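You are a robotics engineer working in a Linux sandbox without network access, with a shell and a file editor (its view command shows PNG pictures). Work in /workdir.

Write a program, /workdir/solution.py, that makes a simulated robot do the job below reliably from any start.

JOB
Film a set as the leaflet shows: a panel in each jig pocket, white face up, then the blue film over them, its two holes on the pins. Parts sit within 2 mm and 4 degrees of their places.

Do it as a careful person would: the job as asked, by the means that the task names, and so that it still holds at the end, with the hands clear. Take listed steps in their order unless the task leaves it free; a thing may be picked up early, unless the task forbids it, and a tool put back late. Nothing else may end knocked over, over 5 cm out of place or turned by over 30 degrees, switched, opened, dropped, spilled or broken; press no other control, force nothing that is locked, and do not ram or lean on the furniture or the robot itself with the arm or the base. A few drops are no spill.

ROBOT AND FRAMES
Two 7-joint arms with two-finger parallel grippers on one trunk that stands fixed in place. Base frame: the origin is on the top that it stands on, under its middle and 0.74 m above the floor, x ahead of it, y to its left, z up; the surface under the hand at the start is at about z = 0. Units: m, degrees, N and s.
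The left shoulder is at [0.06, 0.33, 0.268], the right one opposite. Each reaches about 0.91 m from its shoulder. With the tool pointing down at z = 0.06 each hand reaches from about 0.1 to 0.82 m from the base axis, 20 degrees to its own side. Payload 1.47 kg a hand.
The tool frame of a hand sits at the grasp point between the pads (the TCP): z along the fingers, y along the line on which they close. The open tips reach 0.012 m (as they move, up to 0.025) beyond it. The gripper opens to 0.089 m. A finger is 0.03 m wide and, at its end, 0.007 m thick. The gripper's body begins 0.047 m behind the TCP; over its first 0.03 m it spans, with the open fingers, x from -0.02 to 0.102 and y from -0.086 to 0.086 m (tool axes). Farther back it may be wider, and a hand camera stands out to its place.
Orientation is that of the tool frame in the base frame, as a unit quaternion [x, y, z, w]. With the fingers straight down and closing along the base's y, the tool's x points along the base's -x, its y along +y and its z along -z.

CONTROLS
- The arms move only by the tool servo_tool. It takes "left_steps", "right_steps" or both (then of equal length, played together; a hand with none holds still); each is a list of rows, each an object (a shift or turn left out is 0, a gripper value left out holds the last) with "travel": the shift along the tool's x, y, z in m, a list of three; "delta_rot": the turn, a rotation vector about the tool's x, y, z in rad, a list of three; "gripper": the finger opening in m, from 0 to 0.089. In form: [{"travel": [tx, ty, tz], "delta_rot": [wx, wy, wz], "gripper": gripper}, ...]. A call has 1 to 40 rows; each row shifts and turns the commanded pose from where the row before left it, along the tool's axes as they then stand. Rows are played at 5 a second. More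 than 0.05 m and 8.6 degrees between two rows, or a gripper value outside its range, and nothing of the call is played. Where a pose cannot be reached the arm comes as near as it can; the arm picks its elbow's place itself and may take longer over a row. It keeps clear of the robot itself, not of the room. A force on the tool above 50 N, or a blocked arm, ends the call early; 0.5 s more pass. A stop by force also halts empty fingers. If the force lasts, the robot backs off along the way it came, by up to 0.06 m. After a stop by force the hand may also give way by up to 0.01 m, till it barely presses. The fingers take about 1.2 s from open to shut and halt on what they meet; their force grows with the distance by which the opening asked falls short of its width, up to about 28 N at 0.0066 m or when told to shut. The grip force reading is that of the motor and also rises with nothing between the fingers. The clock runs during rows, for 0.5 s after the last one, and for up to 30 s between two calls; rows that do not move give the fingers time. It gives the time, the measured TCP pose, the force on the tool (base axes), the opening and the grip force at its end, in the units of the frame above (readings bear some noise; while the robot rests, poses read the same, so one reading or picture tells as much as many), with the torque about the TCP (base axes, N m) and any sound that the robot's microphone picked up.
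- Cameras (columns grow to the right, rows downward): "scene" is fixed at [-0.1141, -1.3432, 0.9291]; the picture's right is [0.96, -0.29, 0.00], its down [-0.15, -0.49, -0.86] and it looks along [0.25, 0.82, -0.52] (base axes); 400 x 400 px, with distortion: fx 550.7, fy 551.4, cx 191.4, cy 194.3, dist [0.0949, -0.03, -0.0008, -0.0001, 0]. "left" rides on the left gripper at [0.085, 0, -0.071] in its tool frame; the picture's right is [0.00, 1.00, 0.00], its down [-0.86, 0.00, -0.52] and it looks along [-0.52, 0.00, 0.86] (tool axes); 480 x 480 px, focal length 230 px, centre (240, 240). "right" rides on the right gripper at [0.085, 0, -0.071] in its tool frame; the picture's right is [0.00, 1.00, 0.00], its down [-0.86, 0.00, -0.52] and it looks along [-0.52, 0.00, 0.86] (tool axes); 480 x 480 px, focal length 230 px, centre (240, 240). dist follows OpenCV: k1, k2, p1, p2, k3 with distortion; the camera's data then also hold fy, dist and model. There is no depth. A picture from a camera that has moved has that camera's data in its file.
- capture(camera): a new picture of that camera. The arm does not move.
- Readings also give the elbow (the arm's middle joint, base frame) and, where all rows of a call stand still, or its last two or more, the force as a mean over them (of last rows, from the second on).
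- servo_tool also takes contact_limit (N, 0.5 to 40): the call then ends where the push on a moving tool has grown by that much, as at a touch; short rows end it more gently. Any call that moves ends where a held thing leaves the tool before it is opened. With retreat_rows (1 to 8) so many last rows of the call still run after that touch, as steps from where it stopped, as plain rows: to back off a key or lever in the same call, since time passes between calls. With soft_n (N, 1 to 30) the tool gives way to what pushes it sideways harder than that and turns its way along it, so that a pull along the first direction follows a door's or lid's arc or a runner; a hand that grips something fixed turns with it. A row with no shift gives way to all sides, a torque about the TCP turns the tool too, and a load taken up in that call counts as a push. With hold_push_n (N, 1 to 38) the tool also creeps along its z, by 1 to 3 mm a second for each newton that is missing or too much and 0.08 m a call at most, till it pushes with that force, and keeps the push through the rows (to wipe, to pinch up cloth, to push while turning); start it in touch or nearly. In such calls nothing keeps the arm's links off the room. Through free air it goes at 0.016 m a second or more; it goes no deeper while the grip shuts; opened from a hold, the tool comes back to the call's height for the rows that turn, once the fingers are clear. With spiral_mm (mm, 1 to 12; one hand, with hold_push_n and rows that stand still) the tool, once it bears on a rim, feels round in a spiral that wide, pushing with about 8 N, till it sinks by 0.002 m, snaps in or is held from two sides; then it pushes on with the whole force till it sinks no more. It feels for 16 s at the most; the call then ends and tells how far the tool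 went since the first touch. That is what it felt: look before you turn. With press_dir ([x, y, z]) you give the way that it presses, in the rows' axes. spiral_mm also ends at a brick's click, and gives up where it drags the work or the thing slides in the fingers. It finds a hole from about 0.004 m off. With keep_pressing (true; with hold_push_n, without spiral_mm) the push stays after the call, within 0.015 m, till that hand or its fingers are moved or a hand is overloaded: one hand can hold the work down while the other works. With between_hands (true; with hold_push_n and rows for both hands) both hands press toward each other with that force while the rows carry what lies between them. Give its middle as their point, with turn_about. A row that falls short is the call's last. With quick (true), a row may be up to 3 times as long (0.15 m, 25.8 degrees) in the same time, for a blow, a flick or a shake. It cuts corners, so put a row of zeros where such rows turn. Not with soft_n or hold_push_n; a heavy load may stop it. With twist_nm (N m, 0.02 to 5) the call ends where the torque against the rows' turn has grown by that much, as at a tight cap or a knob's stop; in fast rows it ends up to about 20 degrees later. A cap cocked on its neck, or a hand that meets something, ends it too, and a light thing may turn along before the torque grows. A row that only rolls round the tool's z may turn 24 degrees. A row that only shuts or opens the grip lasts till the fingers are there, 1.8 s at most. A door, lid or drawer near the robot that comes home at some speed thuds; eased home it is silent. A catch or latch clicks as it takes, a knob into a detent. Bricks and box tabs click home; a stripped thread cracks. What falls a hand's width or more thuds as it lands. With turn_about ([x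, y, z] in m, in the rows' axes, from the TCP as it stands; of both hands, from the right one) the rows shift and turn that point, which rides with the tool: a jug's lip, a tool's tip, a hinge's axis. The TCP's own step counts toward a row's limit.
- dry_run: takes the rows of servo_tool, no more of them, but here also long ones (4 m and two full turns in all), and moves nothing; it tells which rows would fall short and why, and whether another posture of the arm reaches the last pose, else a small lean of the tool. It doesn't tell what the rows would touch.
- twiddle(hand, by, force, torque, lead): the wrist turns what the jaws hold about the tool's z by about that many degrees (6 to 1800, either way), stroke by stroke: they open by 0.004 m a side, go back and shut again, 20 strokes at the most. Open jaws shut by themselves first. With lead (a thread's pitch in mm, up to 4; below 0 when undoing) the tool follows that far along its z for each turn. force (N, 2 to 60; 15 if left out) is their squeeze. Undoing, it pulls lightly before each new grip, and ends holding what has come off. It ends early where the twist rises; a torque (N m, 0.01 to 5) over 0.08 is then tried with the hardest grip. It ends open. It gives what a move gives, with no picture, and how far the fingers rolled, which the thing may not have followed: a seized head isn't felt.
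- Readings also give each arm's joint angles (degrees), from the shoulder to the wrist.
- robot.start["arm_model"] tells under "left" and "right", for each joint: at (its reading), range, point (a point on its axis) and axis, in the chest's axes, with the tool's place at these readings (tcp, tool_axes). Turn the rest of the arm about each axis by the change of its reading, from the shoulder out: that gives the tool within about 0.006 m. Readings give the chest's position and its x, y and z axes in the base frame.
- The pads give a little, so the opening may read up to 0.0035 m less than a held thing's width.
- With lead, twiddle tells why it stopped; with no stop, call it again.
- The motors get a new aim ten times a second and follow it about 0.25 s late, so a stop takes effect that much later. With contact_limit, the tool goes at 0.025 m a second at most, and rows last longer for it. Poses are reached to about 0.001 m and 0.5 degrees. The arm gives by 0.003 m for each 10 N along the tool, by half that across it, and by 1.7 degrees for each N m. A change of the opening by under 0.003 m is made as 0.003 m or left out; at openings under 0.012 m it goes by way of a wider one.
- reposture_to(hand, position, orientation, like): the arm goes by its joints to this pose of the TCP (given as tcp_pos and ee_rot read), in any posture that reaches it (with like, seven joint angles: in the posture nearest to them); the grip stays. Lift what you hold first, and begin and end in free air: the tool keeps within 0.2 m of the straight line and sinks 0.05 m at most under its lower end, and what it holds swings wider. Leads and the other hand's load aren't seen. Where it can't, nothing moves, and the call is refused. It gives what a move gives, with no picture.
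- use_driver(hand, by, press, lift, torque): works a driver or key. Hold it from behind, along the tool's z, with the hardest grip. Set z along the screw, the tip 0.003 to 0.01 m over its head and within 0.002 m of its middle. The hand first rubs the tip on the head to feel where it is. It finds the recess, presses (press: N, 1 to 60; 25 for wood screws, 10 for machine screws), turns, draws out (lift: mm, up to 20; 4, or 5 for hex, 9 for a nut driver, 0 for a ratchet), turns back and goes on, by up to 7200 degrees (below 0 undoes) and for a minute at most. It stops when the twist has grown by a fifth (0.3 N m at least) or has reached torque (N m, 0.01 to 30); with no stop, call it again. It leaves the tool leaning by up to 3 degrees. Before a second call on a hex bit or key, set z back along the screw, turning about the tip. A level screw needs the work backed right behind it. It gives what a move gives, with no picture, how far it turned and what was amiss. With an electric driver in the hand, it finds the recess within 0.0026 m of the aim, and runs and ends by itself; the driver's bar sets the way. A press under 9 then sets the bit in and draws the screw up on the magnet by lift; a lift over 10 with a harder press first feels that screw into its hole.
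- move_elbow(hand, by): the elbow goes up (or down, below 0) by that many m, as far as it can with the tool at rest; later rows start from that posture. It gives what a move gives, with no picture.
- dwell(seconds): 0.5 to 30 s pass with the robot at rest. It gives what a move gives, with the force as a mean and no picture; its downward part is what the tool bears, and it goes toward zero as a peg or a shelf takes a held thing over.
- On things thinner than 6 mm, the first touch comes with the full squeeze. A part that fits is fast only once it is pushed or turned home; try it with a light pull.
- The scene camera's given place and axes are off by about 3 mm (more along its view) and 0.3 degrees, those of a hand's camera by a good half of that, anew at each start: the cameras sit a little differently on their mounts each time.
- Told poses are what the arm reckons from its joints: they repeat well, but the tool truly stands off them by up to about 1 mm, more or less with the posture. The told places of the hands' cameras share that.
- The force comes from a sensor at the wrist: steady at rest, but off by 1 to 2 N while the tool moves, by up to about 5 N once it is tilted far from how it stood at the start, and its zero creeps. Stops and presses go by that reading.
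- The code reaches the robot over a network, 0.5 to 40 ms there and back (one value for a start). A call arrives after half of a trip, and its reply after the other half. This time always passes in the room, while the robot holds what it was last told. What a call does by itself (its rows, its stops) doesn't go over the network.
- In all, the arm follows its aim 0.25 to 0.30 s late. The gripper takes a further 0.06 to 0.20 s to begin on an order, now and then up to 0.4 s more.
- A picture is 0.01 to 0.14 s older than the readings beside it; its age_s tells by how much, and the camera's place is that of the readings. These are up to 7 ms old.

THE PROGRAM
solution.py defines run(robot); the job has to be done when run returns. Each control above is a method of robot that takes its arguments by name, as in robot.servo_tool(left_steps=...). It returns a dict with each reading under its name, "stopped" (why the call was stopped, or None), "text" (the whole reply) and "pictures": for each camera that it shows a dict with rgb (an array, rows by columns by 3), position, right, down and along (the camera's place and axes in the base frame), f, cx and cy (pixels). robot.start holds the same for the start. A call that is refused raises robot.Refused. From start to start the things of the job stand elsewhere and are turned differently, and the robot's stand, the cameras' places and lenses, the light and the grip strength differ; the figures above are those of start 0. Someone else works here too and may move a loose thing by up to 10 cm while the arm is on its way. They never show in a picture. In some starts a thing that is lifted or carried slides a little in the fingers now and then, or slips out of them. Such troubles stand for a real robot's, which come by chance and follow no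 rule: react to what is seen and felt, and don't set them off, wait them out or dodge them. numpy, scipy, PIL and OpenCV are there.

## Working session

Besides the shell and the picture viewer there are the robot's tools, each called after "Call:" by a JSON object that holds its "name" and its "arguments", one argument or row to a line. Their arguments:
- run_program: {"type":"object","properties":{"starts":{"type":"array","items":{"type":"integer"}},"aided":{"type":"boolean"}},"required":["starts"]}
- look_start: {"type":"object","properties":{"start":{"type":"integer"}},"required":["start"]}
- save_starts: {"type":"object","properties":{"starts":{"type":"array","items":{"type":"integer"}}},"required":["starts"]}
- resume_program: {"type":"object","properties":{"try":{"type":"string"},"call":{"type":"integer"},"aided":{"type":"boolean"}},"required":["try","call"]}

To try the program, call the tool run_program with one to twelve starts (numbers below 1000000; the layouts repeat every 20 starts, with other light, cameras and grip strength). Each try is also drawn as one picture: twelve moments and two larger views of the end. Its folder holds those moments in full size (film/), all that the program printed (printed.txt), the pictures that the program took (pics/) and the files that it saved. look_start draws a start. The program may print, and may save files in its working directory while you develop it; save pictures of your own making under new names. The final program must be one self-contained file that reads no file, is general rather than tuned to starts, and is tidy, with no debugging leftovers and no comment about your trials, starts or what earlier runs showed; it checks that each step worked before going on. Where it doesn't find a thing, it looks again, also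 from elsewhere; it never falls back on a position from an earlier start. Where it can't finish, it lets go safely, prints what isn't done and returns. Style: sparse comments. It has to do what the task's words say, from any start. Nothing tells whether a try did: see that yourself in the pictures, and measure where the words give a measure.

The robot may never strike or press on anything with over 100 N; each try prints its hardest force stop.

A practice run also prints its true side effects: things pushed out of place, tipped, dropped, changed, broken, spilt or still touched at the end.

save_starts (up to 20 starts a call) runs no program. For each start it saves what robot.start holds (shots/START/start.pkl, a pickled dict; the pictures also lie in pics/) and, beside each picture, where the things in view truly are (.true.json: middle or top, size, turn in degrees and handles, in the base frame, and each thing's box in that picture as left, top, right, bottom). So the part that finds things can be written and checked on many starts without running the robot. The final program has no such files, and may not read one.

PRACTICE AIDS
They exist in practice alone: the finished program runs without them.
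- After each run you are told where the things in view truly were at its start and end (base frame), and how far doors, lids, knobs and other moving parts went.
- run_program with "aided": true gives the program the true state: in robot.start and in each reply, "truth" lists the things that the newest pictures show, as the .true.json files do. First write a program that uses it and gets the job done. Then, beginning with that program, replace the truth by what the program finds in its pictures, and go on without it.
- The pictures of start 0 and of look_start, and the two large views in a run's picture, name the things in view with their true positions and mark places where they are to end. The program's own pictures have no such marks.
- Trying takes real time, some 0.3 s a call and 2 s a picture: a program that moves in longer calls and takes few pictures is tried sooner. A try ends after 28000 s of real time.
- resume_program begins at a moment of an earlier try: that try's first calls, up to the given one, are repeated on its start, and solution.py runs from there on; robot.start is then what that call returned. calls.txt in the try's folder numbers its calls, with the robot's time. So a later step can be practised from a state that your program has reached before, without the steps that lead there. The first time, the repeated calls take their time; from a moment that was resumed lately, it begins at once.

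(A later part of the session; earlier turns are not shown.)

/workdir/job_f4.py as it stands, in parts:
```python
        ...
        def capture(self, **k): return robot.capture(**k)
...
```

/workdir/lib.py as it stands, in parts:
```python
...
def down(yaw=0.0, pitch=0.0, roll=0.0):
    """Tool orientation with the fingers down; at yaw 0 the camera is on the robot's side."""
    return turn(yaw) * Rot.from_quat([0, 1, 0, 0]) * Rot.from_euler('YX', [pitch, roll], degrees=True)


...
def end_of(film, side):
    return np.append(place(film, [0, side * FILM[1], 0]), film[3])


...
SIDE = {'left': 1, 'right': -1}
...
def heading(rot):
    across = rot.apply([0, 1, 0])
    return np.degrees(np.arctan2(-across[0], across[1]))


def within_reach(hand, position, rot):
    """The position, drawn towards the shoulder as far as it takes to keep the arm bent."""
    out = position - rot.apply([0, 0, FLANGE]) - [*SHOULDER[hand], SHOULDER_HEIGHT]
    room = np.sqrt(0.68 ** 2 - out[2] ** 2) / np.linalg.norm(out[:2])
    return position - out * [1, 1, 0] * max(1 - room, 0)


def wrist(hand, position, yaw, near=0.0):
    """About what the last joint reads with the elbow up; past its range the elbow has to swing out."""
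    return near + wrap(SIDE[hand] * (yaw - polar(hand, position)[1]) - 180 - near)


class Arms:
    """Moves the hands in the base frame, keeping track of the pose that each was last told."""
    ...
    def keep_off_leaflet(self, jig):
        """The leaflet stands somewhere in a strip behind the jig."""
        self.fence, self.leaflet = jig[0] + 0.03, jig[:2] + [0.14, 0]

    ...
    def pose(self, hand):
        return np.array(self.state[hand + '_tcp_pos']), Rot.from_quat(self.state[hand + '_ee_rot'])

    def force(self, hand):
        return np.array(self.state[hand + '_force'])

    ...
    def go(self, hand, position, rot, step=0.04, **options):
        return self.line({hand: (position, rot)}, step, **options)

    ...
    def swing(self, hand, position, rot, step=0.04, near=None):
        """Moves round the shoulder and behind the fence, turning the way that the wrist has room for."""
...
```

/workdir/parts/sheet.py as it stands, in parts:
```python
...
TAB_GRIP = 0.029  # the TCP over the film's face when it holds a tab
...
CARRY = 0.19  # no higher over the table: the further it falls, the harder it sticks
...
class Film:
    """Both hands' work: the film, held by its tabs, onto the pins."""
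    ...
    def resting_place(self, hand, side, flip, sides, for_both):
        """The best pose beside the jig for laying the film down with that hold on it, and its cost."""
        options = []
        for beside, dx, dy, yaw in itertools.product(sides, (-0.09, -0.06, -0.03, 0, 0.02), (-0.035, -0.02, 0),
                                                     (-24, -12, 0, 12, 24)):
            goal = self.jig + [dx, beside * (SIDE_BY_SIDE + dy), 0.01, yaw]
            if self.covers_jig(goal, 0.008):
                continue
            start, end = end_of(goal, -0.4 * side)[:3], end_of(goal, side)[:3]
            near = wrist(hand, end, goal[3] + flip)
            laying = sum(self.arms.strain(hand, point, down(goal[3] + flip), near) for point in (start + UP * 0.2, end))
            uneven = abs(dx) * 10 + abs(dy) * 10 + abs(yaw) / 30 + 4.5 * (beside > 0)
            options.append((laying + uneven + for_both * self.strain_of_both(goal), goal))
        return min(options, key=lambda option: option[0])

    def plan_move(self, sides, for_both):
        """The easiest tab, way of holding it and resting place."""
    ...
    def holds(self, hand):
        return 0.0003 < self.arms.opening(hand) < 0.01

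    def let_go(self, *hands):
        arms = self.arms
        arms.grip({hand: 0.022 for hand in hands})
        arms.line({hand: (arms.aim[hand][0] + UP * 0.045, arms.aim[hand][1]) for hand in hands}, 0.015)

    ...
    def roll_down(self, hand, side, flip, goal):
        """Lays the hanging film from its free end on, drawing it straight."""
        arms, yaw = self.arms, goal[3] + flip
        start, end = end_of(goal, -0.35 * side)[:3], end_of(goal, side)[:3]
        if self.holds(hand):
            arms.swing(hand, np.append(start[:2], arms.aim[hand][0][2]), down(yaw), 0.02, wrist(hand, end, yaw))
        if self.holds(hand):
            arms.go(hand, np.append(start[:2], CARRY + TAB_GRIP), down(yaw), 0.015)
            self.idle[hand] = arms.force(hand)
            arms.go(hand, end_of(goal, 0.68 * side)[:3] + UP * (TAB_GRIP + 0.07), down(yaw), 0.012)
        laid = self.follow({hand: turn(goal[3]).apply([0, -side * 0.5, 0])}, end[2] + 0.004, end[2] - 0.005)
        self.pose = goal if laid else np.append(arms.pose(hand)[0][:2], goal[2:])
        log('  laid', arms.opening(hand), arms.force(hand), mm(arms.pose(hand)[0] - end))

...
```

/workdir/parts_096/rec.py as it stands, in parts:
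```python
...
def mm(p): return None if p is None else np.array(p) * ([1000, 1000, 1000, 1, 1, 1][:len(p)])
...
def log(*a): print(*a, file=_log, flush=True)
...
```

```bash
cd /workdir && cat parts/setup.py && cat job_k8.py && cat build.sh && ls
```

```text
def find_jig(arms):
    for spot, yaw in (((0.32, -0.03), 0), ((0.32, -0.15), 45), ((0.32, 0.1), 45)):
        score, jig = spot_jig(arms.look_down('left', spot, 0.42, yaw, 15))
        log('jig', score, mm(jig))
        if score > 0.45:
            return jig
    raise Unfinished('the jig was not found')


def calibrate(arms, hand, jig):
    """Sets a camera's mount from two views of the jig at different turns of the hand, and gives the jig's pose."""
    axes, fits, reaches = [], [], (0.007, 0.004, 0.002)
    for yaw in (90, 0, 50, 110, -15):
        view = arms.look_down(hand, jig[:2] + [0.02, 0], 0.18, SIDE[hand] * yaw, 15)
        fit = fit_jig(view, jig, reaches)
        if fit is None:
            fit = fit_jig(view, spot_jig(view)[1], reaches)
        log('cal', mm(fit))
        if fit is not None and np.linalg.norm(fit[:2] - jig[:2]) < 0.025:
            axes.append(view.axes)
            fits.append(fit)
        if len(fits) > 1 and np.ptp(axes, axis=0).max() > 0.5:
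            break
    else:
        raise Unfinished('the jig is not clearly seen')
    terms = np.concatenate([np.hstack([np.eye(3)[:, :2], -a.T]) for a in axes])
    solution = np.linalg.lstsq(terms, np.concatenate([fit[:3] for fit in fits]), rcond=None)[0]
    arms.mount[hand] += solution[2:]
    log('mount', mm(solution[2:]), mm(solution[:2]))
    return np.array([*solution[:2], 0, np.mean([fit[3] for fit in fits])])


def find_pin(arms, hand, jig):
    """Where a hand's camera has its pin from the pose in which that hand will hold the film."""
    position, rot = both_tabs(jig + [0, 0, 0.04, 0], SPAN)[hand]
    arms.swing(hand, position + UP * 0.04, rot, near=-150)
    arms.settle({hand: (position, rot)}, 0.001, 2)
    seen = fit_jig(arms.look(hand), jig)
    log('pin', mm(seen))
    return place(jig if seen is None else seen, HOLE * [1, SIDE[hand], 1])


def prepare(arms):
    """Finds the jig, clears it of the film and measures it with both cameras. Gives the film and the pins' places."""
    for hand in SIDE:
        arms.rise(hand, CLEAR + 0.02)
    for hand in SIDE:
        arms.park(hand)
    jig = find_jig(arms)
    arms.keep_off_leaflet(jig)
    film = Film(arms, jig)
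    film.make_ready(panels_in=False)
    pins = {}
    for hand in ('right', 'left'):
        arms.park(OTHER[hand])
        film.jig = calibrate(arms, hand, film.jig)
        pins[hand] = find_pin(arms, hand, film.jig)
    log(pickle.dump((arms.mount, film.jig, pins), open('state.pkl', 'wb')))
    return film, pins


def cover(panels, film, pins):
    """Puts the film on, checking the panels again whenever it has been carried past them."""
    for attempt in range(5):
        moved = film.make_ready(panels_in=True)
        if (moved or attempt) and not film.nearly_on() and panels.fill():
            film.make_ready(panels_in=True)
        if film.lift() and film.lay(pins):
            return
    raise Unfinished('it could not be brought onto them')


def run(robot):
    arms = Arms(robot)
    missing = 'the panels are not all seated and the film is not on the pins'
    try:
        film, pins = prepare(arms)
        panels = Panels(arms, film.jig)
        panels.fill()
        missing = 'the film is not on the pins'
        cover(panels, film, pins)
        print('Done: six panels are seated and the film lies on both pins.')
    except (Unfinished, robot.Refused, ValueError, cv2.error) as reason:
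        print(f'Not done: {missing} ({reason}).')
        arms.put_down()
    for hand in SIDE:
        arms.park(hand)


def truth(robot, label):
    r = robot.capture(camera='scene')
    t = r.get('truth')
    t = t['things'] if isinstance(t, dict) and 'things' in t else t
    log('   ', label, [(np.array(x['centre']) * 1000).round().tolist() + (np.array(x['size']) * 1000).round().tolist() for x in t if 'film' in x['name'] and 'leaf' not in x['name']])


def run(robot):
    arms = Arms(robot)
    jig = np.array([0.2503, -0.0702, 0, 0])
    arms.keep_off_leaflet(jig)
    film = Film(arms, jig)
    film.pose = np.array([-0.013, -0.539, 0, 56])
    play, pull = arms.play, arms.pull

    def played(*a, **k):
        ok = play(*a, **k)
        if film.holds('right'):
            log('  play', mm(arms.pose('right')[0]).round(), round(heading(arms.pose('right')[1])), arms.force('right'), ok)
            truth(robot, '')
        return ok

    def pulled(*a, **k):
        ok = pull(*a, **k)
        log('  pull', mm(arms.pose('right')[0]).round(), arms.force('right'), arms.opening('right'), ok)
        return ok
    arms.play, arms.pull = played, pulled
    film.locate()
    film.move(*film.plan_move((1, -1), True))
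    film.locate()
cat parts/{view,jig,film,motion,rec,panels,sheet,setup}.py $1 > solution.py; cat parts/{view,jig,film,motion}.py > lib.py; python -c "import solution"
build.sh
clean.py
dev.py
drop.py
final_a.py
final_b.py
j.py
job_a.py
job_d.py
job_e1.py
job_e2.py
job_e3.py
job_e4.py
job_f1.py
job_f2.py
job_f3.py
job_f4.py
job_f5.py
job_f6.py
job_g1.py
job_g2.py
job_g3.py
job_h1.py
job_h2.py
job_h3.py
job_h4.py
job_h5.py
job_k1.py
job_k2.py
job_k3.py
job_k4.py
job_k5.py
job_k6.py
job_k7.py
job_k8.py
job_k9.py
job_r1.py
job_r2.py
job_v.py
job_x.py
lib.py
lib_old.py
log.txt
ls.sh
mk.sh
mont.py
param.txt
parts
parts_056
parts_060
parts_063
parts_096
parts_old_041
pics
pm.py
runs
sheet_of.py
shots
solution.py
start0
t1.py
t10.py
t11.py
t12.py
t13.py
t14.py
t15.py
t16.py
t17.py
t18.py
t19.py
t2.py
t20.py
t21.py
t22.py
t23.py
t24.py
t25.py
t26.py
t27.py
t28.py
t3.py
t4.py
t5.py
t6.py
t7.py
t8.py
t9.py
v
vm.py
```

```bash
cd /workdir && ls runs | tail -22; cut -c1-200 runs/098_start99/printed.txt | head -120; cat parts/motion.py
```

```text
090_start71
091_start71
092_start71
093_start71
094_start71
095_start71
096_start71
097_start100
097_start101
097_start102
097_start103
097_start104
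097_start105
097_start106
097_start107
097_start96
097_start97
097_start98
097_start99
098_start99
099_start99
100_start99


SHOULDER = {'left': np.array([0.06, 0.33]), 'right': np.array([0.06, -0.33])}
SIDE = {'left': 1, 'right': -1}
OTHER = {'left': 'right', 'right': 'left'}
SHOULDER_HEIGHT = 0.268
FLANGE = 0.247  # from the TCP back to the wrist
WALL = 0.78
CLEAR = 0.31  # a hand this high passes over everything on the table


def excess(*terms):
    return sum(max(term, 0) ** 2 for term in terms)


def polar(hand, position):
    dx, dy = position[:2] - SHOULDER[hand]
    return np.hypot(dx, dy), np.degrees(np.arctan2(dy, dx))


def heading(rot):
    across = rot.apply([0, 1, 0])
    return np.degrees(np.arctan2(-across[0], across[1]))


def within_reach(hand, position, rot):
    """The position, drawn towards the shoulder as far as it takes to keep the arm bent."""
    out = position - rot.apply([0, 0, FLANGE]) - [*SHOULDER[hand], SHOULDER_HEIGHT]
    room = np.sqrt(0.68 ** 2 - out[2] ** 2) / np.linalg.norm(out[:2])
    return position - out * [1, 1, 0] * max(1 - room, 0)


def wrist(hand, position, yaw, near=0.0):
    """About what the last joint reads with the elbow up; past its range the elbow has to swing out."""
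    return near + wrap(SIDE[hand] * (yaw - polar(hand, position)[1]) - 180 - near)


class Arms:
    """Moves the hands in the base frame, keeping track of the pose that each was last told."""

    def __init__(self, robot):
        self.robot, self.state = robot, robot.start
        self.aim = {hand: self.pose(hand) for hand in SIDE}
        self.mount = {hand: np.zeros(3) for hand in SIDE}
        self.fence, self.leaflet = 0.3, None

    def keep_off_leaflet(self, jig):
        """The leaflet stands somewhere in a strip behind the jig."""
        self.fence, self.leaflet = jig[0] + 0.03, jig[:2] + [0.14, 0]

    def strain(self, hand, position, rot, near=0.0):
        """How awkward a pose is for the arm, and how close it comes to the columns, the leaflet or the wall."""
        radius = np.linalg.norm(position - rot.apply([0, 0, FLANGE]) - [*SHOULDER[hand], SHOULDER_HEIGHT])
        parts = position, position + rot.apply(CAMERA_PLACE)
        gap = min(min(excess(self.leaflet[0] - x, abs(y - self.leaflet[1]) - 0.33) ** 0.5, WALL - x)
                  for x, y, _ in parts)
        column = min(polar(owner, p)[0] for owner in SIDE for p in parts)
        return excess((0.26 - radius) / 0.025, (radius - 0.64) / 0.03, (0.1 - gap) / 0.06, (0.16 - column) / 0.012,
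                      (abs(wrist(hand, position, heading(rot), near)) - 170) / 15)

    def reached(self, hand, position):
        return np.linalg.norm(self.pose(hand)[0] - position) < 0.005

    def pose(self, hand):
        return np.array(self.state[hand + '_tcp_pos']), Rot.from_quat(self.state[hand + '_ee_rot'])

    def force(self, hand):
        return np.array(self.state[hand + '_force'])

    def opening(self, hand):
        return self.state[hand + '_gripper_width']

    def squeezes(self, hand):
        return self.state[hand + '_gripper_force'] > 4

    def look(self, hand):
        picture = self.robot.capture(camera=hand)['pictures'][hand]
        return View(picture, self.pose(hand), self.opening(hand), self.mount[hand])

    def look_down(self, hand, spot, height, yaw, pitch=0):
        """A picture from that height which has the spot well clear of the fingers."""
        rot = down(yaw, pitch)
        ray = rot.apply(np.array([0, -0.3, 1]) @ CAMERA_AXES)
        position = np.array([spot[0], spot[1], 0]) + ray * height / ray[2] - rot.apply(CAMERA_PLACE)
        self.swing(hand, within_reach(hand, position, rot), rot)
        return self.look(hand)

    def rows(self, hand, path):
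        rows, (position, rot) = [], self.aim[hand]
        for next_position, next_rot in path:
            rows.append({'travel': rot.inv().apply(next_position - position).tolist(),
                         'delta_rot': (rot.inv() * next_rot).as_rotvec().tolist()})
            position, rot = next_position, next_rot
        return rows

    def play(self, paths, **options):
        """Follows a list of close poses for one hand or both. False if it was stopped or fell far short."""
        for first in range(0, len(next(iter(paths.values()))), 40):
            parts = {hand: path[first:first + 40] for hand, path in paths.items()}
            steps = {hand + '_steps': self.rows(hand, part) for hand, part in parts.items()}
            self.state = self.robot.servo_tool(**steps, **options)
            for hand, part in parts.items():
                self.update_aim(hand, *part[-1])
            if self.state['stopped'] or any(self.strayed(hand, *part[-1]) for hand, part in parts.items()):
                return False
        return True

    def strayed(self, hand, position, rot):
        now, now_rot = self.pose(hand)
        return np.linalg.norm(now - position) > 0.01 or (now_rot.inv() * rot).magnitude() > 0.05

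    def update_aim(self, hand, position, rot):
        now, now_rot = self.pose(hand)
        loaded = np.linalg.norm(self.force(hand)) > 2.5
        if self.state['stopped'] or self.strayed(hand, position, rot) or not (loaded or self.reached(hand, position)):
            self.aim[hand] = now, now_rot
        else:
            gain = 0.0 if loaded else 0.5
            twist = (rot.inv() * now_rot).as_rotvec()
            self.aim[hand] = position + gain * (now - position), rot * Rot.from_rotvec(gain * twist)

    def line(self, goals, step=0.04, **options):
        """Moves one hand or both straight to (position, orientation)."""
        spans = {hand: (np.asarray(position) - self.aim[hand][0], (self.aim[hand][1].inv() * rot).as_rotvec())
                 for hand, (position, rot) in goals.items()}
        count = 1 + max(int(max(np.linalg.norm(shift) / step, np.linalg.norm(spin) / 0.13))
                        for shift, spin in spans.values())
        return self.play({hand: [(self.aim[hand][0] + shift * t, self.aim[hand][1] * Rot.from_rotvec(spin * t))
                                 for t in np.arange(1, count + 1) / count]
                          for hand, (shift, spin) in spans.items()}, **options)

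    def go(self, hand, position, rot, step=0.04, **options):
        return self.line({hand: (position, rot)}, step, **options)

    def shift(self, hand, by, step=0.04, **options):
        return self.go(hand, self.aim[hand][0] + by, self.aim[hand][1], step, **options)

    def rise(self, hand, height):
        position, rot = self.aim[hand]
        if position[2] < height - 0.003:
            self.go(hand, within_reach(hand, np.append(position[:2], height), rot), rot)

    def swing(self, hand, position, rot, step=0.04, near=None):
        """Moves round the shoulder and behind the fence, turning the way that the wrist has room for."""
        start, start_rot = self.aim[hand]
        joint = wrist(hand, start, heading(start_rot), self.state[hand + '_joint angles'][6])
        goal = wrist(hand, position, heading(rot), joint if near is None else near)
        if near is None and abs(goal) > 190:
            goal = wrap(goal)
        (r0, a0), (r1, a1) = polar(hand, start), polar(hand, position)
        spin = a1 - a0 + SIDE[hand] * (goal - joint)
        lean = (start_rot.inv() * turn(-spin) * rot).as_rotvec()
        t = np.linspace(0, 1, 400)[:, None]
        angle = np.radians(a0 + t * (a1 - a0))
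        room = max(self.fence, start[0], position[0]) - SHOULDER[hand][0]
        radius = np.minimum(r0 + t * (r1 - r0), room / np.maximum(np.cos(angle), 0.01))
        points = np.hstack([SHOULDER[hand] + radius * np.hstack([np.cos(angle), np.sin(angle)]),
                            start[2] + t * (position[2] - start[2])])
        effort = np.maximum(np.linalg.norm(np.diff(points, axis=0), axis=1) / step,
                            (np.radians(abs(spin)) + np.linalg.norm(lean)) / 399 / (3.2 * step)).cumsum()
        count = int(effort[-1]) + 1
        picks = np.minimum(np.searchsorted(effort, effort[-1] * np.arange(1, count + 1) / count) + 1, 399)
        return self.play({hand: [(points[i], turn(spin * t[i, 0]) * start_rot * Rot.from_rotvec(lean * t[i, 0]))
                                 for i in picks]})

    def settle(self, goals, within=0.0004, tries=5):
        """Repeats a move until the joints, which go in small jumps, leave the tools close to their poses."""
        for _ in range(tries):
            self.line(goals)
            if all(np.linalg.norm((self.pose(hand)[0] - goal[0])[:2]) <= within for hand, goal in goals.items()):
                break

    def pull(self, shifts):
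        """One small step of a pull that gives way sideways; False if it was stopped."""
        goals = {hand: (self.aim[hand][0] + shift, self.aim[hand][1]) for hand, shift in shifts.items()}
        self.state = self.robot.servo_tool(**{hand + '_steps': self.rows(hand, [goal]) for hand, goal in goals.items()})
        for hand, goal in goals.items():
            self.aim[hand] = self.pose(hand) if self.state['stopped'] else goal
        return not self.state['stopped']

    def grip(self, openings):
        steps = {hand + '_steps': [{'gripper': width}, {}] for hand, width in openings.items()}
        self.state = self.robot.servo_tool(**steps)

    def put_down(self):
        """Lowers whatever is held until it touches, and lets go."""
        self.aim = {hand: self.pose(hand) for hand in SIDE}
        held = [hand for hand in SIDE if self.squeezes(hand)]
        if held:
            goals = {hand: (np.append(self.aim[hand][0][:2], 0.02), self.aim[hand][1]) for hand in held}
            self.line(goals, 0.005, contact_limit=2.5)
            self.grip({hand: min(self.opening(hand) + 0.015, 0.089) for hand in held})
            for hand in held:
                self.shift(hand, UP * 0.04, 0.015)

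    def make_room(self, hand, rot, height):
        """Parks the other hand and raises this one, above the leaflet if it has far to turn."""
        far = abs(wrap(heading(rot) - heading(self.aim[hand][1]))) > 50
        self.rise(hand, CLEAR if far else height)
        self.park(OTHER[hand])

    def park(self, hand):
        position = np.array([0.22, 0.53 * SIDE[hand], CLEAR + 0.02])
        if np.linalg.norm(self.aim[hand][0] - position) < 0.01:
            return
        self.rise(hand, CLEAR if self.aim[hand][0][0] > self.fence else 0.15)
        self.swing(hand, position, down(SIDE[hand] * 90))
        try:
            self.state = self.robot.move_elbow(hand=hand, by=0.3)
        except self.robot.Refused:
            pass
        self.aim[hand] = self.pose(hand)
```

```bash
cd /workdir && ls runs/098_start99 runs/099_start99; cut -c1-220 runs/098_start99/log.txt 2>/dev/null | head -120; cat parts/rec.py; cat job_k9.py
```

```text
runs/098_start99:
calls.txt
film
film.png
log.txt
pics
printed.txt
solution.py
v000_right_locate.pkl
v001_right_reach_tab.pkl
v002_right_reach_tab.pkl
v003_left_locate.pkl
v004_left_locate.pkl

runs/099_start99:
calls.txt
film
film.png
log.txt
pics
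printed.txt
solution.py
v000_left_run.pkl
v001_right_run.pkl
v002_left_run.pkl
v003_right_run.pkl
v004_left_run.pkl
v005_right_run.pkl
v006_left_run.pkl
v007_right_run.pkl
v008_left_run.pkl
v009_right_run.pkl
v010_left_run.pkl
v011_right_run.pkl
  [view] v000_right_locate t=202
film 0.88 [ -13. -539.    5.   54.] [ -12.66 -539.8     4.65   55.76]
  plans [(7.1, -1, 0, [270.0, 180.0, 10.0, -12.0])]
  [view] v001_right_reach_tab t=211
  end right [  74.65 -598.19    3.14   55.5 ] [  74.42 -598.52    4.81   55.5 ] False
  [view] v002_right_reach_tab t=212
  end right [  74.48 -597.91    2.68   55.6 ] [  74.45 -598.      1.89   55.6 ] True
  pull [  74. -598.   32.] [-1.3 -1.9 -5.9] 0.0008 True
    peel [(32, [-2.0, -2.0, -6.0])]
  pull [  74. -597.   35.] [  0.3  -0.6 -13.8] 0.0016 True
    peel [(35, [0.0, -1.0, -14.0])]
  pull [  72. -596.   38.] [ -2.8   1.1 -14.9] 0.0027 True
    peel [(38, [-3.0, 1.0, -15.0])]
  pull [  71. -596.   41.] [ -1.7   2.  -15.4] 0.0036 True
    peel [(41, [-2.0, 2.0, -16.0])]
  pull [  72. -596.   48.] [ 1.7  4.2 -6.8] 0.0012 True
    peel [(48, [1.0, 4.0, -7.0])]
  pull [  70. -595.   53.] [ 0.8  3.1 -7.7] 0.0012 True
    peel [(53, [0.0, 3.0, -8.0])]
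  pull [  68. -594.   57.] [-0.3 -0.5 -7.9] 0.0016 True
    peel [(57, [-1.0, -0.0, -8.0])]
  pull [  67. -593.   61.] [-0.7 -2.  -7.6] 0.002 True
    peel [(61, [-1.0, -2.0, -8.0])]
  pull [  64. -592.   65.] [ 0.3 -0.1 -7.9] 0.0027 True
    peel [(65, [0.0, -0.0, -8.0])]
  pull [  63. -590.   68.] [ 0.5  1.3 -8.6] 0.0032 True
    peel [(68, [0.0, 1.0, -9.0])]
  pull [  60. -588.   72.] [ 1.1  2.8 -9.9] 0.004 True
    peel [(72, [1.0, 3.0, -10.0])]
  pull [  58. -587.   75.] [ -1.8   1.4 -11.8] 0.0048 True
    peel [(75, [-2.0, 1.0, -12.0])]
  pull [  55. -585.   78.] [ -2.2   1.  -12.9] 0.0056 True
    peel [(78, [-2.0, 1.0, -13.0])]
  pull [  54. -586.   92.] [ 3.   5.2 -0.4] 0.0008 True
    peel [(92, [3.0, 5.0, -0.0])]
  pull [  52. -584.   96.] [2.1 2.7 0. ] 0.0008 True
  pull [  48. -580.  106.] [ 0.2 -0.2 -0.1] 0.0008 True
  pull [  41. -575.  112.] [-5.8 -1.9 -6.1] 0.0012 True
    peel [(112, [-6.0, -2.0, -6.0])]
  pull [  38. -573.  115.] [-3.7  1.2 -6.8] 0.0012 True
    peel [(115, [-4.0, 1.0, -7.0])]
  pull [  34. -571.  119.] [-3.5  1.8 -8.2] 0.002 True
    peel [(119, [-4.0, 2.0, -8.0])]
  pull [  31. -569.  122.] [-3.3  1.9 -8.2] 0.0024 True
    peel [(122, [-4.0, 2.0, -8.0])]
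  pull [  28. -568.  125.] [-3.5  2.1 -9.7] 0.0032 True
    peel [(125, [-4.0, 2.0, -10.0])]
  pull [  26. -567.  134.] [ 1.7  2.7 -0.3] 0.0008 True
  pull [  22. -564.  145.] [ 1.5  2.2 -0.3] 0.0008 True
  pull [  17. -560.  153.] [-0.8  1.9 -3.2] 0.0012 True
  pull [  11. -556.  161.] [-1.4  4.1 -8.1] 0.0024 True
    peel [(161, [-2.0, 4.0, -8.0])]
  pull [   8. -556.  168.] [-0.3 -0.8  0. ] 0.0008 True
  pull [   3. -553.  175.] [ 0.1 -0.2 -1. ] 0.0008 True
  pull [  -2. -550.  185.] [-0.1 -0.3 -0.6] 0.0008 True
  pull [  -7. -548.  195.] [ 0.  -0.3 -0.3] 0.0008 True
  pull [ -12. -545.  205.] [ 0.2 -0.3 -0.3] 0.0008 True
  pull [ -17. -542.  214.] [-0.1  0.  -0.3] 0.0008 True
  pull [ -20. -541.  219.] [ 0.   0.1 -0.3] 0.0008 True
  play [ -20. -542.  220.] 56 [ 0.   0.  -0.3] True
     [[-49.0, -519.0, 110.0, 212.0, 160.0, 26.0]]
  play [280. 215. 220.] -12 [ 0.1 -0.3 -0.4] True
     [[290.0, 243.0, 103.0, 212.0, 160.0, 26.0]]
  play [278. 216. 219.] -12 [-0.1 -0.1 -0.3] True
     [[288.0, 244.0, 102.0, 212.0, 160.0, 26.0]]
  play [256. 109. 109.] -12 [0. 0. 0.] True
     [[275.0, 171.0, 46.0, 212.0, 160.0, 26.0]]
  pull [255. 106. 103.] [ 0.1  0.  -0.1] 0.0008 True
  pull [255. 103.  97.] [-0.3 -0.4 -0.2] 0.0008 True
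  pull [254. 100.  91.] [-0.1 -0.1 -0.2] 0.0008 True
  pull [253.  97.  85.] [-0.2 -0.1 -0.3] 0.0008 True
  pull [254.  94.  80.] [ 0.1  0.  -0.3] 0.0008 True
  pull [252.  91.  73.] [-0.2 -0.1 -0.1] 0.0008 True
  pull [252.  88.  67.] [-0.1  0.   0.1] 0.0008 True
  pull [251.  86.  62.] [-0.2  0.  -0.2] 0.0008 True
  pull [251.  84.  56.] [-0.2 -0.8  1.6] 0.0012 True
  pull [251.  81.  50.] [ 0.3 -2.   2.5] 0.0016 True
  laid 0.0016 [ 0.3 -2.   2.5] [ 2.34  4.78 39.9 ]
  [view] v003_left_locate t=286
film 0.61 [254.3 143.8   5.  -90. ] None
  [view] v004_left_locate t=288
film 0.64 [258.3 143.8   5.  -90. ] [253.52 144.62 -58.53  79.22]


import pickle, sys
_count = [0]
def _rec(self, hand):
    reply = self.robot.capture(camera=hand)
    pic = reply['pictures'][hand]
    f = sys._getframe(1)
    if f.f_code.co_name == 'look_down': f = f.f_back
    name = f'v{_count[0]:03d}_{hand}_{f.f_code.co_name}'
    _count[0] += 1
    pickle.dump((pic, self.opening(hand), self.mount[hand].copy(), self.pose(hand)), open(name + '.pkl', 'wb'))
    log('  [view]', name, 't=%.0f' % self.state['clock'])
    return View(pic, self.pose(hand), self.opening(hand), self.mount[hand])
Arms.look = _rec
_play = Arms.play
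def _p(self, paths, **options):
    ok = _play(self, paths, **options)
    for hand, path in paths.items():
        err = np.linalg.norm(self.pose(hand)[0] - path[-1][0]); rerr = np.degrees((self.pose(hand)[1].inv() * path[-1][1]).magnitude())
        if (not ok and 'contact_limit' not in options) or (ok and (err > 0.004 or rerr > 2)):
            both('  [short]', hand, mm(path[-1][0]), round(err * 1000, 1), round(rerr, 1), (self.state['stopped'] or ' '.join(l[l.find('('):] for l in self.state['text'].split('\n') if 'out of reach' in l))[:90], self.state[hand + '_joint angles'])
    if not ok and 'contact_limit' in options and 'changed by as much' not in (self.state['stopped'] or ''): both('  [stop]', self.state['stopped'])
    return ok
Arms.play = _p
np.set_printoptions(suppress=True, precision=2, linewidth=200)
def mm(p): return None if p is None else np.array(p) * ([1000, 1000, 1000, 1, 1, 1][:len(p)])
_log = open('log.txt', 'w')
def log(*a): print(*a, file=_log, flush=True)
VIEWS = False
_n = [0]
def both(*a):
    _n[0] += 1; log(*a)
    if _n[0] <= 4: print(*a)


def run(robot):
    arms = Arms(robot)
    arms.fence = 0.6
    goal, side, yaw = np.array([0.27, 0.18, 0.01, -12]), -1, -12
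    arms.swing('left', np.array([0.47, 0.40, 0.2]), down(200, 0))
    arms.go('left', np.array([0.47, 0.33, 0.09]), down(200, 35))
    a, b = arms.aim['right'][0], end_of(goal, 0.68 * side)[:3] + UP * (TAB_GRIP + 0.07)
    arms.look('left')
    for t in np.linspace(0, 1, 8)[1:]:
        arms.go('right', a + t * (b - a), down(yaw), 0.012)
        arms.look('left')
```

```bash
cd /workdir && for d in runs/0[5-9]*; do [ -f $d/log.txt ] && grep -q "laid" $d/log.txt && { echo "== $d"; grep -E "^  plans|^  laid|^film" $d/log.txt | grep -A2 -B0 "plans" | cut -c1-130 | head -8; }; done 2>/dev/null | head -150
```

```text
== runs/053_start10
  plans [(4.6, -1, 0, [302.0, 152.0, 10.0, 0.0])]
film 0.91 [  27.42 -561.51    5.    -46.  ] [  26.16 -561.25    3.34  -45.38]
  plans [(4.6, -1, 0, [300.0, 150.0, 10.0, 0.0])]
  laid 0.0012 [0.2 4.3 0. ] [-1.72 27.23 53.2 ]
film 0.86 [292.18 177.97   5.     2.  ] [292.23 181.02  21.43   0.01]
== runs/053_start11
  plans [(0.4, -1, 0, [352.0, -240.0, 10.0, -12.0])]
  laid 0.0009 [ 0.2 -0.1 -0.2] [ 4.44 20.78 51.  ]
film 0.83 [ 356. -228.    5.  -14.] [ 354.33 -226.92    7.39  -12.35]
== runs/053_start15
  plans [(1.8, 1, 0, [350.0, -340.0, 10.0, -24.0])]
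  laid 0.0007 [-0.5 -1.3 -0.8] [ -7.21 -16.94  47.1 ]
film 0.86 [ 346. -352.    5.  -26.] [ 343.99 -353.57    3.78  -24.7 ]
== runs/053_start2
  plans [(2.8, 1, 0, [352.0, -342.0, 10.0, -24.0])]
  laid 0.0007 [1.1 7.  3.5] [ -7.81 -16.94  49.2 ]
film 0.87 [ 348. -350.    5.  -26.] [ 347.66 -351.56    8.42  -24.1 ]
== runs/056_start1
  plans [(0.8, 1, 0, [352.0, -270.0, 10.0, -12.0])]
  laid 0.0008 [-1.1 -2.5 -0.2] [ -3.14 -13.28  33.1 ]
film 0.93 [ 352. -282.    5.  -10.] [ 352.42 -281.87    9.37  -11.91]
== runs/056_start14
  plans [(9.0, 1, 180, [270.0, -270.0, 10.0, 12.0])]
  laid 0.0008 [ 1.  -3.4  0.1] [  3.14 -11.88  33.2 ]
film 0.84 [ 274. -282.    5.   10.] [ 273.81 -280.12    7.89   11.84]
== runs/056_start16
  plans [(0.4, -1, 0, [350.0, -240.0, 10.0, -12.0])]
  laid 0.0008 [1. 2. 0.] [ 3.24 13.88 33.9 ]
film 0.85 [ 358. -224.    5.  -10.] [ 356.88 -224.95   11.98  -11.75]
== runs/056_start17
  plans [(4.6, 1, 0, [300.0, 152.0, 10.0, 0.0])]
film 0.83 [  21.42 -543.75    5.     42.  ] [  21.9  -544.49   -1.71 -137.18]
  plans [(4.6, 1, 0, [301.0, 151.0, 10.0, 0.0])]
  laid 0.0013 [ 0.7 -2.9  3.9] [ -0.66 -10.04  39.8 ]
film 0.79 [304.77 146.64   5.    -2.  ] [302.59 144.76  12.91   0.36]
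== runs/056_start19
  plans [(6.7, -1, 0, [272.0, 178.0, 10.0, -12.0])]
film 0.9 [ -13.9  -538.31    5.     54.  ] [ -13.86 -538.21    1.74   55.85]
  plans [(7.0, -1, 0, [271.0, 180.0, 10.0, -12.0])]
  laid 0.0008 [0.7 0.4 2.5] [ 1.42  5.62 40.2 ]
film 0.88 [274.95 187.96   5.   -14.  ] [274.2  186.68  20.57 -12.17]
== runs/056_start2
  plans [(2.8, 1, 0, [352.0, -342.0, 10.0, -24.0])]
  laid 0.0007 [-2.3 -1.1 -0.3] [ -8.41 -15.14  33.9 ]
film 0.87 [ 344. -354.    5.  -26.] [ 343.76 -355.1     8.12  -24.59]
== runs/057_start41
  plans [(0.8, 1, 0, [350.0, -270.0, 10.0, -12.0])]
  laid 0.0011 [-0.8 -2.7 -0.2] [ -3.34 -11.88  33.8 ]
film 0.84 [ 350. -282.    5.  -14.] [ 348.43 -281.      5.04  -12.16]
== runs/057_start42
  plans [(2.7, 1, 0, [350.0, -342.0, 10.0, -24.0])]
  laid 0.0007 [-2.1 -4.6  0.1] [ -6.51 -14.64  33.9 ]
film 0.88 [ 342. -358.    5.  -22.] [ 342.88 -357.11    7.78  -24.07]
== runs/057_start43
  plans [(4.5, 1, 0, [350.0, 98.0, 10.0, 0.0])]
film 0.78 [ 153.01 -577.51    5.     34.  ] [ 153.37 -576.42   -3.48 -144.64]
  plans [(4.5, 1, 0, [351.0, 101.0, 10.0, 0.0])]
  laid 0.0008 [-1.1 -3.5  4.9] [  0.52 -10.69  35.7 ]
film 0.84 [350.51  92.99   5.     2.  ] [351.3   93.46  13.67   0.49]
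== runs/057_start44
  plans [(0.0, 1, 0, [350.0, -142.0, 10.0, 0.0])]
  laid 0.0 [ 0.  -0.3 -0.4] [ -0.3 -33.5  99.3]
film 0.8 [ 353.7 -221.5    5.    -2. ] [ 354.5  -226.39   10.86   -1.9 ]
== runs/057_start45
  plans [(4.5, -1, 0, [350.0, 100.0, 10.0, 0.0])]
film 0.91 [ 171.83 -492.01    5.     82.  ] [ 171.   -493.73    6.84   80.07]
  plans [(4.5, -1, 0, [351.0, 100.0, 10.0, 0.0])]
  laid 0.0008 [-0.1  0.4 -0.2] [ 0.03  3.7  33.6 ]
film 0.78 [354.62 100.4    5.     2.  ] [352.1  102.14  22.93   0.66]
== runs/057_start46
  plans [(0.9, 1, 0, [350.0, -270.0, 10.0, -12.0])]
  laid 0.0 [-0.2 -0.3  0.2] [   6.26 -226.98  209.2 ]
film 0.88 [ 378.3 -409.3    5.    14. ] [ 380.25 -408.92    7.16 -165.49]
  plans [(0.8, 1, 0, [350.0, -270.0, 10.0, -12.0])]
  laid 0.0008 [ 0.1 -1.9 -0.3] [ -2.94 -16.38  33.4 ]
film 0.87 [ 350. -286.    5.  -10.] [ 348.17 -284.75    6.73  -11.81]
== runs/057_start47
  plans [(0.4, -1, 180, [322.0, -140.0, 10.0, 0.0])]
  laid 0.0008 [0.  3.2 0. ] [ 0.5 11.2 33.3]
film 0.84 [ 318. -124.    5.    2.] [ 316.67 -125.92    8.04   -0.01]
== runs/057_start48
  plans [(4.5, 1, 0, [304.0, 52.0, 10.0, 0.0])]
film 0.84 [  22.17 -553.4     5.     58.  ] [  21.45 -554.3     0.02 -121.19]
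  plans [(4.5, 1, 0, [300.0, 50.0, 10.0, -0.0])]
  laid 0.0013 [ 0.9 -3.3  3.2] [-1.76 -9.91 38.7 ]
film 0.82 [299.59  46.41   5.     2.  ] [300.34  45.01  13.45   0.26]
== runs/057_start49
  plans [(4.1, -1, 180, [322.0, -320.0, 10.0, -12.0])]
  laid 0.0007 [0.8 1.9 0.3] [ 2.14  8.68 32.7 ]
film 0.88 [ 322. -312.    5.  -14.] [ 322.9  -312.71    9.98  -12.2 ]
== runs/057_start50
  plans [(4.6, -1, 0, [302.0, 150.0, 10.0, 0.0])]
film 0.89 [  27.53 -561.2     5.    -46.  ] [  28.99 -562.02    5.26  -45.54]
  plans [(4.6, -1, 0, [301.0, 150.0, 10.0, -0.0])]
  laid 0.0 [-0.1 -0.2 -0.4] [  29.79 -300.86  208.1 ]
film 0.85 [ 330.2 -300.8    5.    38. ] [ 329.39 -296.65   16.02 -143.3 ]
  plans [(5.4, -1, 0, [301.0, 150.0, 10.0, -0.0])]
  laid 0.0008 [ 0.1 -0.2 -0.4] [ 0.49  4.44 33.2 ]
film 0.8 [300.54 154.06   5.    -2.  ] [299.73 153.65  22.58  -0.21]
== runs/059_start51
  plans [(0.4, -1, 0, [354.0, -240.0, 10.0, -12.0])]
  laid 0.0009 [0.3 3.5 0.3] [ 2.64 12.78 33.  ]
film 0.88 [ 354. -228.    5.  -10.] [ 353.72 -229.67    7.57  -11.6 ]
== runs/059_start52
  plans [(4.5, -1, 0, [350.0, 100.0, 10.0, 0.0])]
film 0.89 [ 167.79 -550.98    5.     18.  ] [ 167.96 -550.58    2.58   19.34]
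  plans [(4.5, -1, 0, [351.0, 100.0, 10.0, 0.0])]
  laid 0.0008 [-3.4  0.3  7.9] [-1.28  9.21 34.7 ]
film 0.84 [350.5  108.39   5.    -2.  ] [351.06 107.92  19.26  -0.39]
== runs/059_start53
  plans [(3.0, 1, 0, [354.0, -240.0, 10.0, -12.0])]
  laid 0.0009 [ 0.1 -0.3  0. ] [-1.24 -4.88 33.4 ]
film 0.87 [ 354. -244.    5.  -14.] [ 354.9  -243.11    8.72  -12.33]
== runs/059_start54
  plans [(8.7, 1, 180, [272.0, -270.0, 10.0, 12.0])]
film 0.94 [ 411.78 -360.3     5.     82.  ] [ 411.66 -362.27    7.15   82.63]
  plans [(12.5, -1, 0, [272.0, -270.0, 10.0, 12.0])]
  laid 0.0008 [-0.2  0.1 -0.4] [-1.94  8.68 33.  ]
film 0.85 [ 272. -262.    5.   10.] [ 273.17 -261.48   10.66   12.08]
== runs/059_start55
  plans [(1.8, 1, 0, [352.0, -340.0, 10.0, -24.0])]
  laid 0.0009 [-0.2 -3.   0. ] [ -5.31 -10.34  33.6 ]
film 0.86 [ 348. -348.    5.  -26.] [ 349.93 -345.92    9.57  -24.33]
== runs/059_start56
  plans [(0.4, -1, 0, [352.0, -238.0, 10.0, -12.0])]
  laid 0.0008 [ 0.9  0.8 -0.6] [ 1.74 11.78 33.1 ]
film 0.85 [ 356. -226.    5.  -14.] [ 356.39 -225.68    8.79  -12.11]
== runs/059_start57
  plans [(4.6, 1, 0, [302.0, 148.0, 10.0, 0.0])]
film 0.9 [  21.24 -544.38    5.     42.  ] [  20.59 -544.19    2.79 -137.3 ]
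  plans [(4.6, 1, 0, [300.0, 150.0, 10.0, -0.0])]
  laid 0.0013 [ 0.3 -3.2  4.8] [-0.66 -9.76 38.7 ]
film 0.85 [299.58 142.16   5.     2.  ] [299.48 143.51  14.58   0.3 ]
== runs/059_start58
  plans [(5.2, -1, 0, [352.0, 98.0, 10.0, 0.0])]
film 0.79 [ 144.09 -470.65    5.    -90.  ] [ 145.46 -472.31    1.39   91.34]
  plans [(5.3, -1, 0, [350.0, 99.0, 10.0, -0.0])]
  laid 0.0008 [ 0.   0.1 -0.2] [-0.53  5.09 33.9 ]
film 0.76 [350.26 103.01   5.    -2.  ] [349.72 102.15  16.5   -0.04]
== runs/059_start59
  plans [(6.8, -1, 0, [272.0, 180.0, 10.0, -12.0])]
film 0.85 [ -11.87 -538.85    5.     54.  ] [ -12.26 -539.01    0.66   55.98]
  plans [(7.2, -1, 0, [270.0, 180.0, 10.0, -12.0])]
  laid 0.0011 [-1.2 -0.8  6.5] [ 1.48  4.45 35.  ]
film 0.82 [274.08 187.99   5.   -14.  ] [273.02 185.71  16.75 -11.97]
== runs/060_start61
  plans [(0.8, 1, 0, [352.0, -270.0, 10.0, -12.0])]
  laid 0.0013 [-2.2 -0.9  7.7] [ -5.24 -19.28  35.5 ]
film 0.87 [ 348. -290.    5.  -14.] [ 347.89 -291.34    7.25  -12.  ]
```

```bash
cd /workdir && python - <<'E'
import re
s=open('parts/sheet.py').read()
old="""        if self.holds(hand):
            arms.go(hand, np.append(start[:2], CARRY + TAB_GRIP), down(yaw), 0.015)
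            self.idle[hand] = arms.force(hand)
"""
new="""        if self.holds(hand):
            for height in (CARRY + 0.03, CARRY):  # the short lift frees an end that trails behind a rib of the tray
                arms.go(hand, np.append(start[:2], height + TAB_GRIP), down(yaw), 0.015)
            self.idle[hand] = arms.force(hand)
"""
assert old in s
open('parts/sheet.py','w').write(s.replace(old,new))
E
bash build.sh job_k8.py
```

```text
(no output)
```

Call:
{"name": "resume_program", "arguments": {
  "try": "097_start99",
  "call": 132,
  "aided": true
}}

```text
start 99: the program ran to its end; ended at 257 s after 54 calls; force stops 0; side effects: none; picture: runs/101_start99/film.png
truly, at the start (base frame, m): framed light panel middle [0.328, 0.243, 0.014], turned -88.0 degrees; framed light panel middle [0.317, 0.149, 0.014], turned -90.0 degrees; framed light panel middle [0.249, 0.252, 0.014], turned -92.0 degrees; framed light panel middle [0.261, 0.154, 0.014], turned -93.0 degrees; framed light panel middle [0.186, 0.246, 0.014], turned -93.0 degrees; framed light panel middle [0.176, 0.148, 0.014], turned -82.0 degrees; blue tabbed film middle [-0.013, -0.539, 0.013], turned -34.0 degrees; filming leaflet middle [0.488, -0.019, 0.133], turned -86.0 degrees
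truly, at the end (base frame, m): framed light panel middle [0.194, -0.116, 0.014], turned -90.0 degrees; framed light panel middle [0.306, -0.023, 0.014], turned -90.0 degrees; framed light panel middle [0.25, -0.117, 0.014], turned -90.0 degrees; framed light panel middle [0.306, -0.117, 0.014], turned -90.0 degrees; framed light panel middle [0.194, -0.024, 0.014], turned -90.0 degrees; framed light panel middle [0.25, -0.024, 0.014], turned -90.0 degrees; blue tabbed film middle [0.271, -0.573, 0.016], turned 71.0 degrees
  [short] right [278.01 216.09 219.14] 729.7 177.5 stopped in row 32 (right hand): the held thing left the tool; the commanded pose is now th [-74.5, -42.7, 29.3, 149.8, 20.7, 70.2, -49.9]
```

```bash
cd /workdir && cat > job_k10.py <<'E'


def truth(robot, label):
    r = robot.capture(camera='scene')
    t = r.get('truth')
    t = t['things'] if isinstance(t, dict) and 'things' in t else t
    log('   ', label, [(np.array(x['centre']) * 1000).round().tolist() for x in t if 'film' in x['name'] and 'leaf' not in x['name']])


def run(robot):
    arms = Arms(robot)
    jig = np.array([0.2503, -0.0702, 0, 0])
    arms.keep_off_leaflet(jig)
    film = Film(arms, jig)
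    play, pull = arms.play, arms.pull

    def played(*a, **k):
        ok = play(*a, **k)
        if film.holds('right'):
            log('  play', mm(arms.pose('right')[0]).round(), round(heading(arms.pose('right')[1])), arms.force('right'), ok)
            truth(robot, '')
        return ok
    arms.play = played
    film.idle = {hand: arms.force(hand) for hand in SIDE}
    truth(robot, 'start')
    film.roll_down('right', -1, 0, np.array([0.27, 0.18, 0.01, -12]))
    film.let_go('right')
    truth(robot, 'end')
E
bash build.sh job_k10.py
```

```text
(no output)
```

Call:
{"name": "resume_program", "arguments": {
  "try": "098_start99",
  "call": 186,
  "aided": true
}}

```text
start 99: the program ran to its end; ended at 279 s after 22 calls; force stops 0; side effects: none; picture: runs/102_start99/film.png
truly, at the start (base frame, m): framed light panel middle [0.328, 0.243, 0.014], turned -88.0 degrees; framed light panel middle [0.317, 0.149, 0.014], turned -90.0 degrees; framed light panel middle [0.249, 0.252, 0.014], turned -92.0 degrees; framed light panel middle [0.261, 0.154, 0.014], turned -93.0 degrees; framed light panel middle [0.186, 0.246, 0.014], turned -93.0 degrees; framed light panel middle [0.176, 0.148, 0.014], turned -82.0 degrees; blue tabbed film middle [-0.013, -0.539, 0.013], turned -34.0 degrees; filming leaflet middle [0.488, -0.019, 0.133], turned -86.0 degrees
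truly, at the end (base frame, m): framed light panel middle [0.194, -0.116, 0.014], turned -90.0 degrees; framed light panel middle [0.306, -0.023, 0.014], turned -90.0 degrees; framed light panel middle [0.25, -0.117, 0.014], turned -90.0 degrees; framed light panel middle [0.306, -0.117, 0.014], turned -90.0 degrees; framed light panel middle [0.194, -0.024, 0.014], turned -90.0 degrees; framed light panel middle [0.25, -0.024, 0.014], turned -90.0 degrees; blue tabbed film middle [0.272, 0.172, 0.025], turned -92.0 degrees; filming leaflet middle [0.488, -0.019, 0.133], turned -86.0 degrees
```

```bash
cd /workdir && cut -c1-200 runs/102_start99/log.txt
```

```text
    start [[292.0, 243.0, 104.0]]
  play [278. 216. 219.] -12 [-0.1 -0.1 -0.5] True
     [[292.0, 243.0, 104.0]]
  play [279. 216. 249.] -12 [-0.2  0.  -0.7] True
     [[296.0, 242.0, 132.0]]
  play [277. 216. 218.] -12 [-0.3  0.3 -0.4] True
     [[294.0, 249.0, 102.0]]
  play [255. 110. 109.] -12 [ 0.1 -0.2 -0.4] True
     [[280.0, 184.0, 48.0]]
  laid 0.002 [ 0.6 -1.5  2.5] [ 1.74  3.68 39.9 ]
    end [[272.0, 172.0, 25.0]]
```

```bash
cd /workdir && python - <<'E'
s=open('parts/sheet.py').read()
old="""        start, end = end_of(goal, -0.35 * side)[:3], end_of(goal, side)[:3]
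        if self.holds(hand):
            arms.swing(hand, np.append(start[:2], arms.aim[hand][0][2]), down(yaw), 0.02, wrist(hand, end, yaw))
        if self.holds(hand):
            for height in (CARRY + 0.03, CARRY):  # the short lift frees an end that trails behind a rib of the tray
                arms.go(hand, np.append(start[:2], height + TAB_GRIP), down(yaw), 0.015)
            self.idle[hand] = arms.force(hand)
"""
new="""        start, end = end_of(goal, -0.4 * side)[:3], end_of(goal, side)[:3]
        if self.holds(hand):
            arms.swing(hand, np.append(start[:2], arms.aim[hand][0][2]), down(yaw), 0.02, wrist(hand, end, yaw))
        if self.holds(hand):
            beyond = np.append(end_of(goal, -0.75 * side)[:2], CARRY + TAB_GRIP + 0.03)  # clear of the tray's ribs
            arms.go(hand, within_reach(hand, beyond, down(yaw)), down(yaw), 0.012)
            self.idle[hand] = arms.force(hand)
"""
assert old in s
open('parts/sheet.py','w').write(s.replace(old,new))
E
bash build.sh job_k10.py
```

```text
(no output)
```

Call:
{"name": "resume_program", "arguments": {
  "try": "098_start99",
  "call": 186,
  "aided": true
}}

```text
start 99: the program ran to its end; ended at 279 s after 19 calls; force stops 0; side effects: none; picture: runs/103_start99/film.png
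truly, at the start (base frame, m): framed light panel middle [0.328, 0.243, 0.014], turned -88.0 degrees; framed light panel middle [0.317, 0.149, 0.014], turned -90.0 degrees; framed light panel middle [0.249, 0.252, 0.014], turned -92.0 degrees; framed light panel middle [0.261, 0.154, 0.014], turned -93.0 degrees; framed light panel middle [0.186, 0.246, 0.014], turned -93.0 degrees; framed light panel middle [0.176, 0.148, 0.014], turned -82.0 degrees; blue tabbed film middle [-0.013, -0.539, 0.013], turned -34.0 degrees; filming leaflet middle [0.488, -0.019, 0.133], turned -86.0 degrees
truly, at the end (base frame, m): framed light panel middle [0.194, -0.116, 0.014], turned -90.0 degrees; framed light panel middle [0.306, -0.023, 0.014], turned -90.0 degrees; framed light panel middle [0.25, -0.117, 0.014], turned -90.0 degrees; framed light panel middle [0.306, -0.117, 0.014], turned -90.0 degrees; framed light panel middle [0.194, -0.024, 0.014], turned -90.0 degrees; framed light panel middle [0.25, -0.024, 0.014], turned -90.0 degrees; blue tabbed film middle [0.276, 0.189, 0.02], turned -102.0 degrees; filming leaflet middle [0.488, -0.019, 0.133], turned -86.0 degrees
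```

```bash
cd /workdir && cut -c1-200 runs/103_start99/log.txt
```

```text
    start [[292.0, 243.0, 104.0]]
  play [280. 221. 219.] -12 [-0.2  0.  -0.4] True
     [[293.0, 246.0, 104.0]]
  play [286. 258. 250.] -12 [-0.4 -0.2 -0.4] True
     [[304.0, 290.0, 132.0]]
  play [255. 110. 109.] -12 [ 0.   0.2 -0.2] True
     [[286.0, 206.0, 46.0]]
  laid 0.0012 [-0.3 -1.   2.3] [ 3.14  7.78 45.8 ]
    end [[276.0, 189.0, 20.0]]
```

```bash
cd /workdir && bash build.sh
```

```text
(no output)
```

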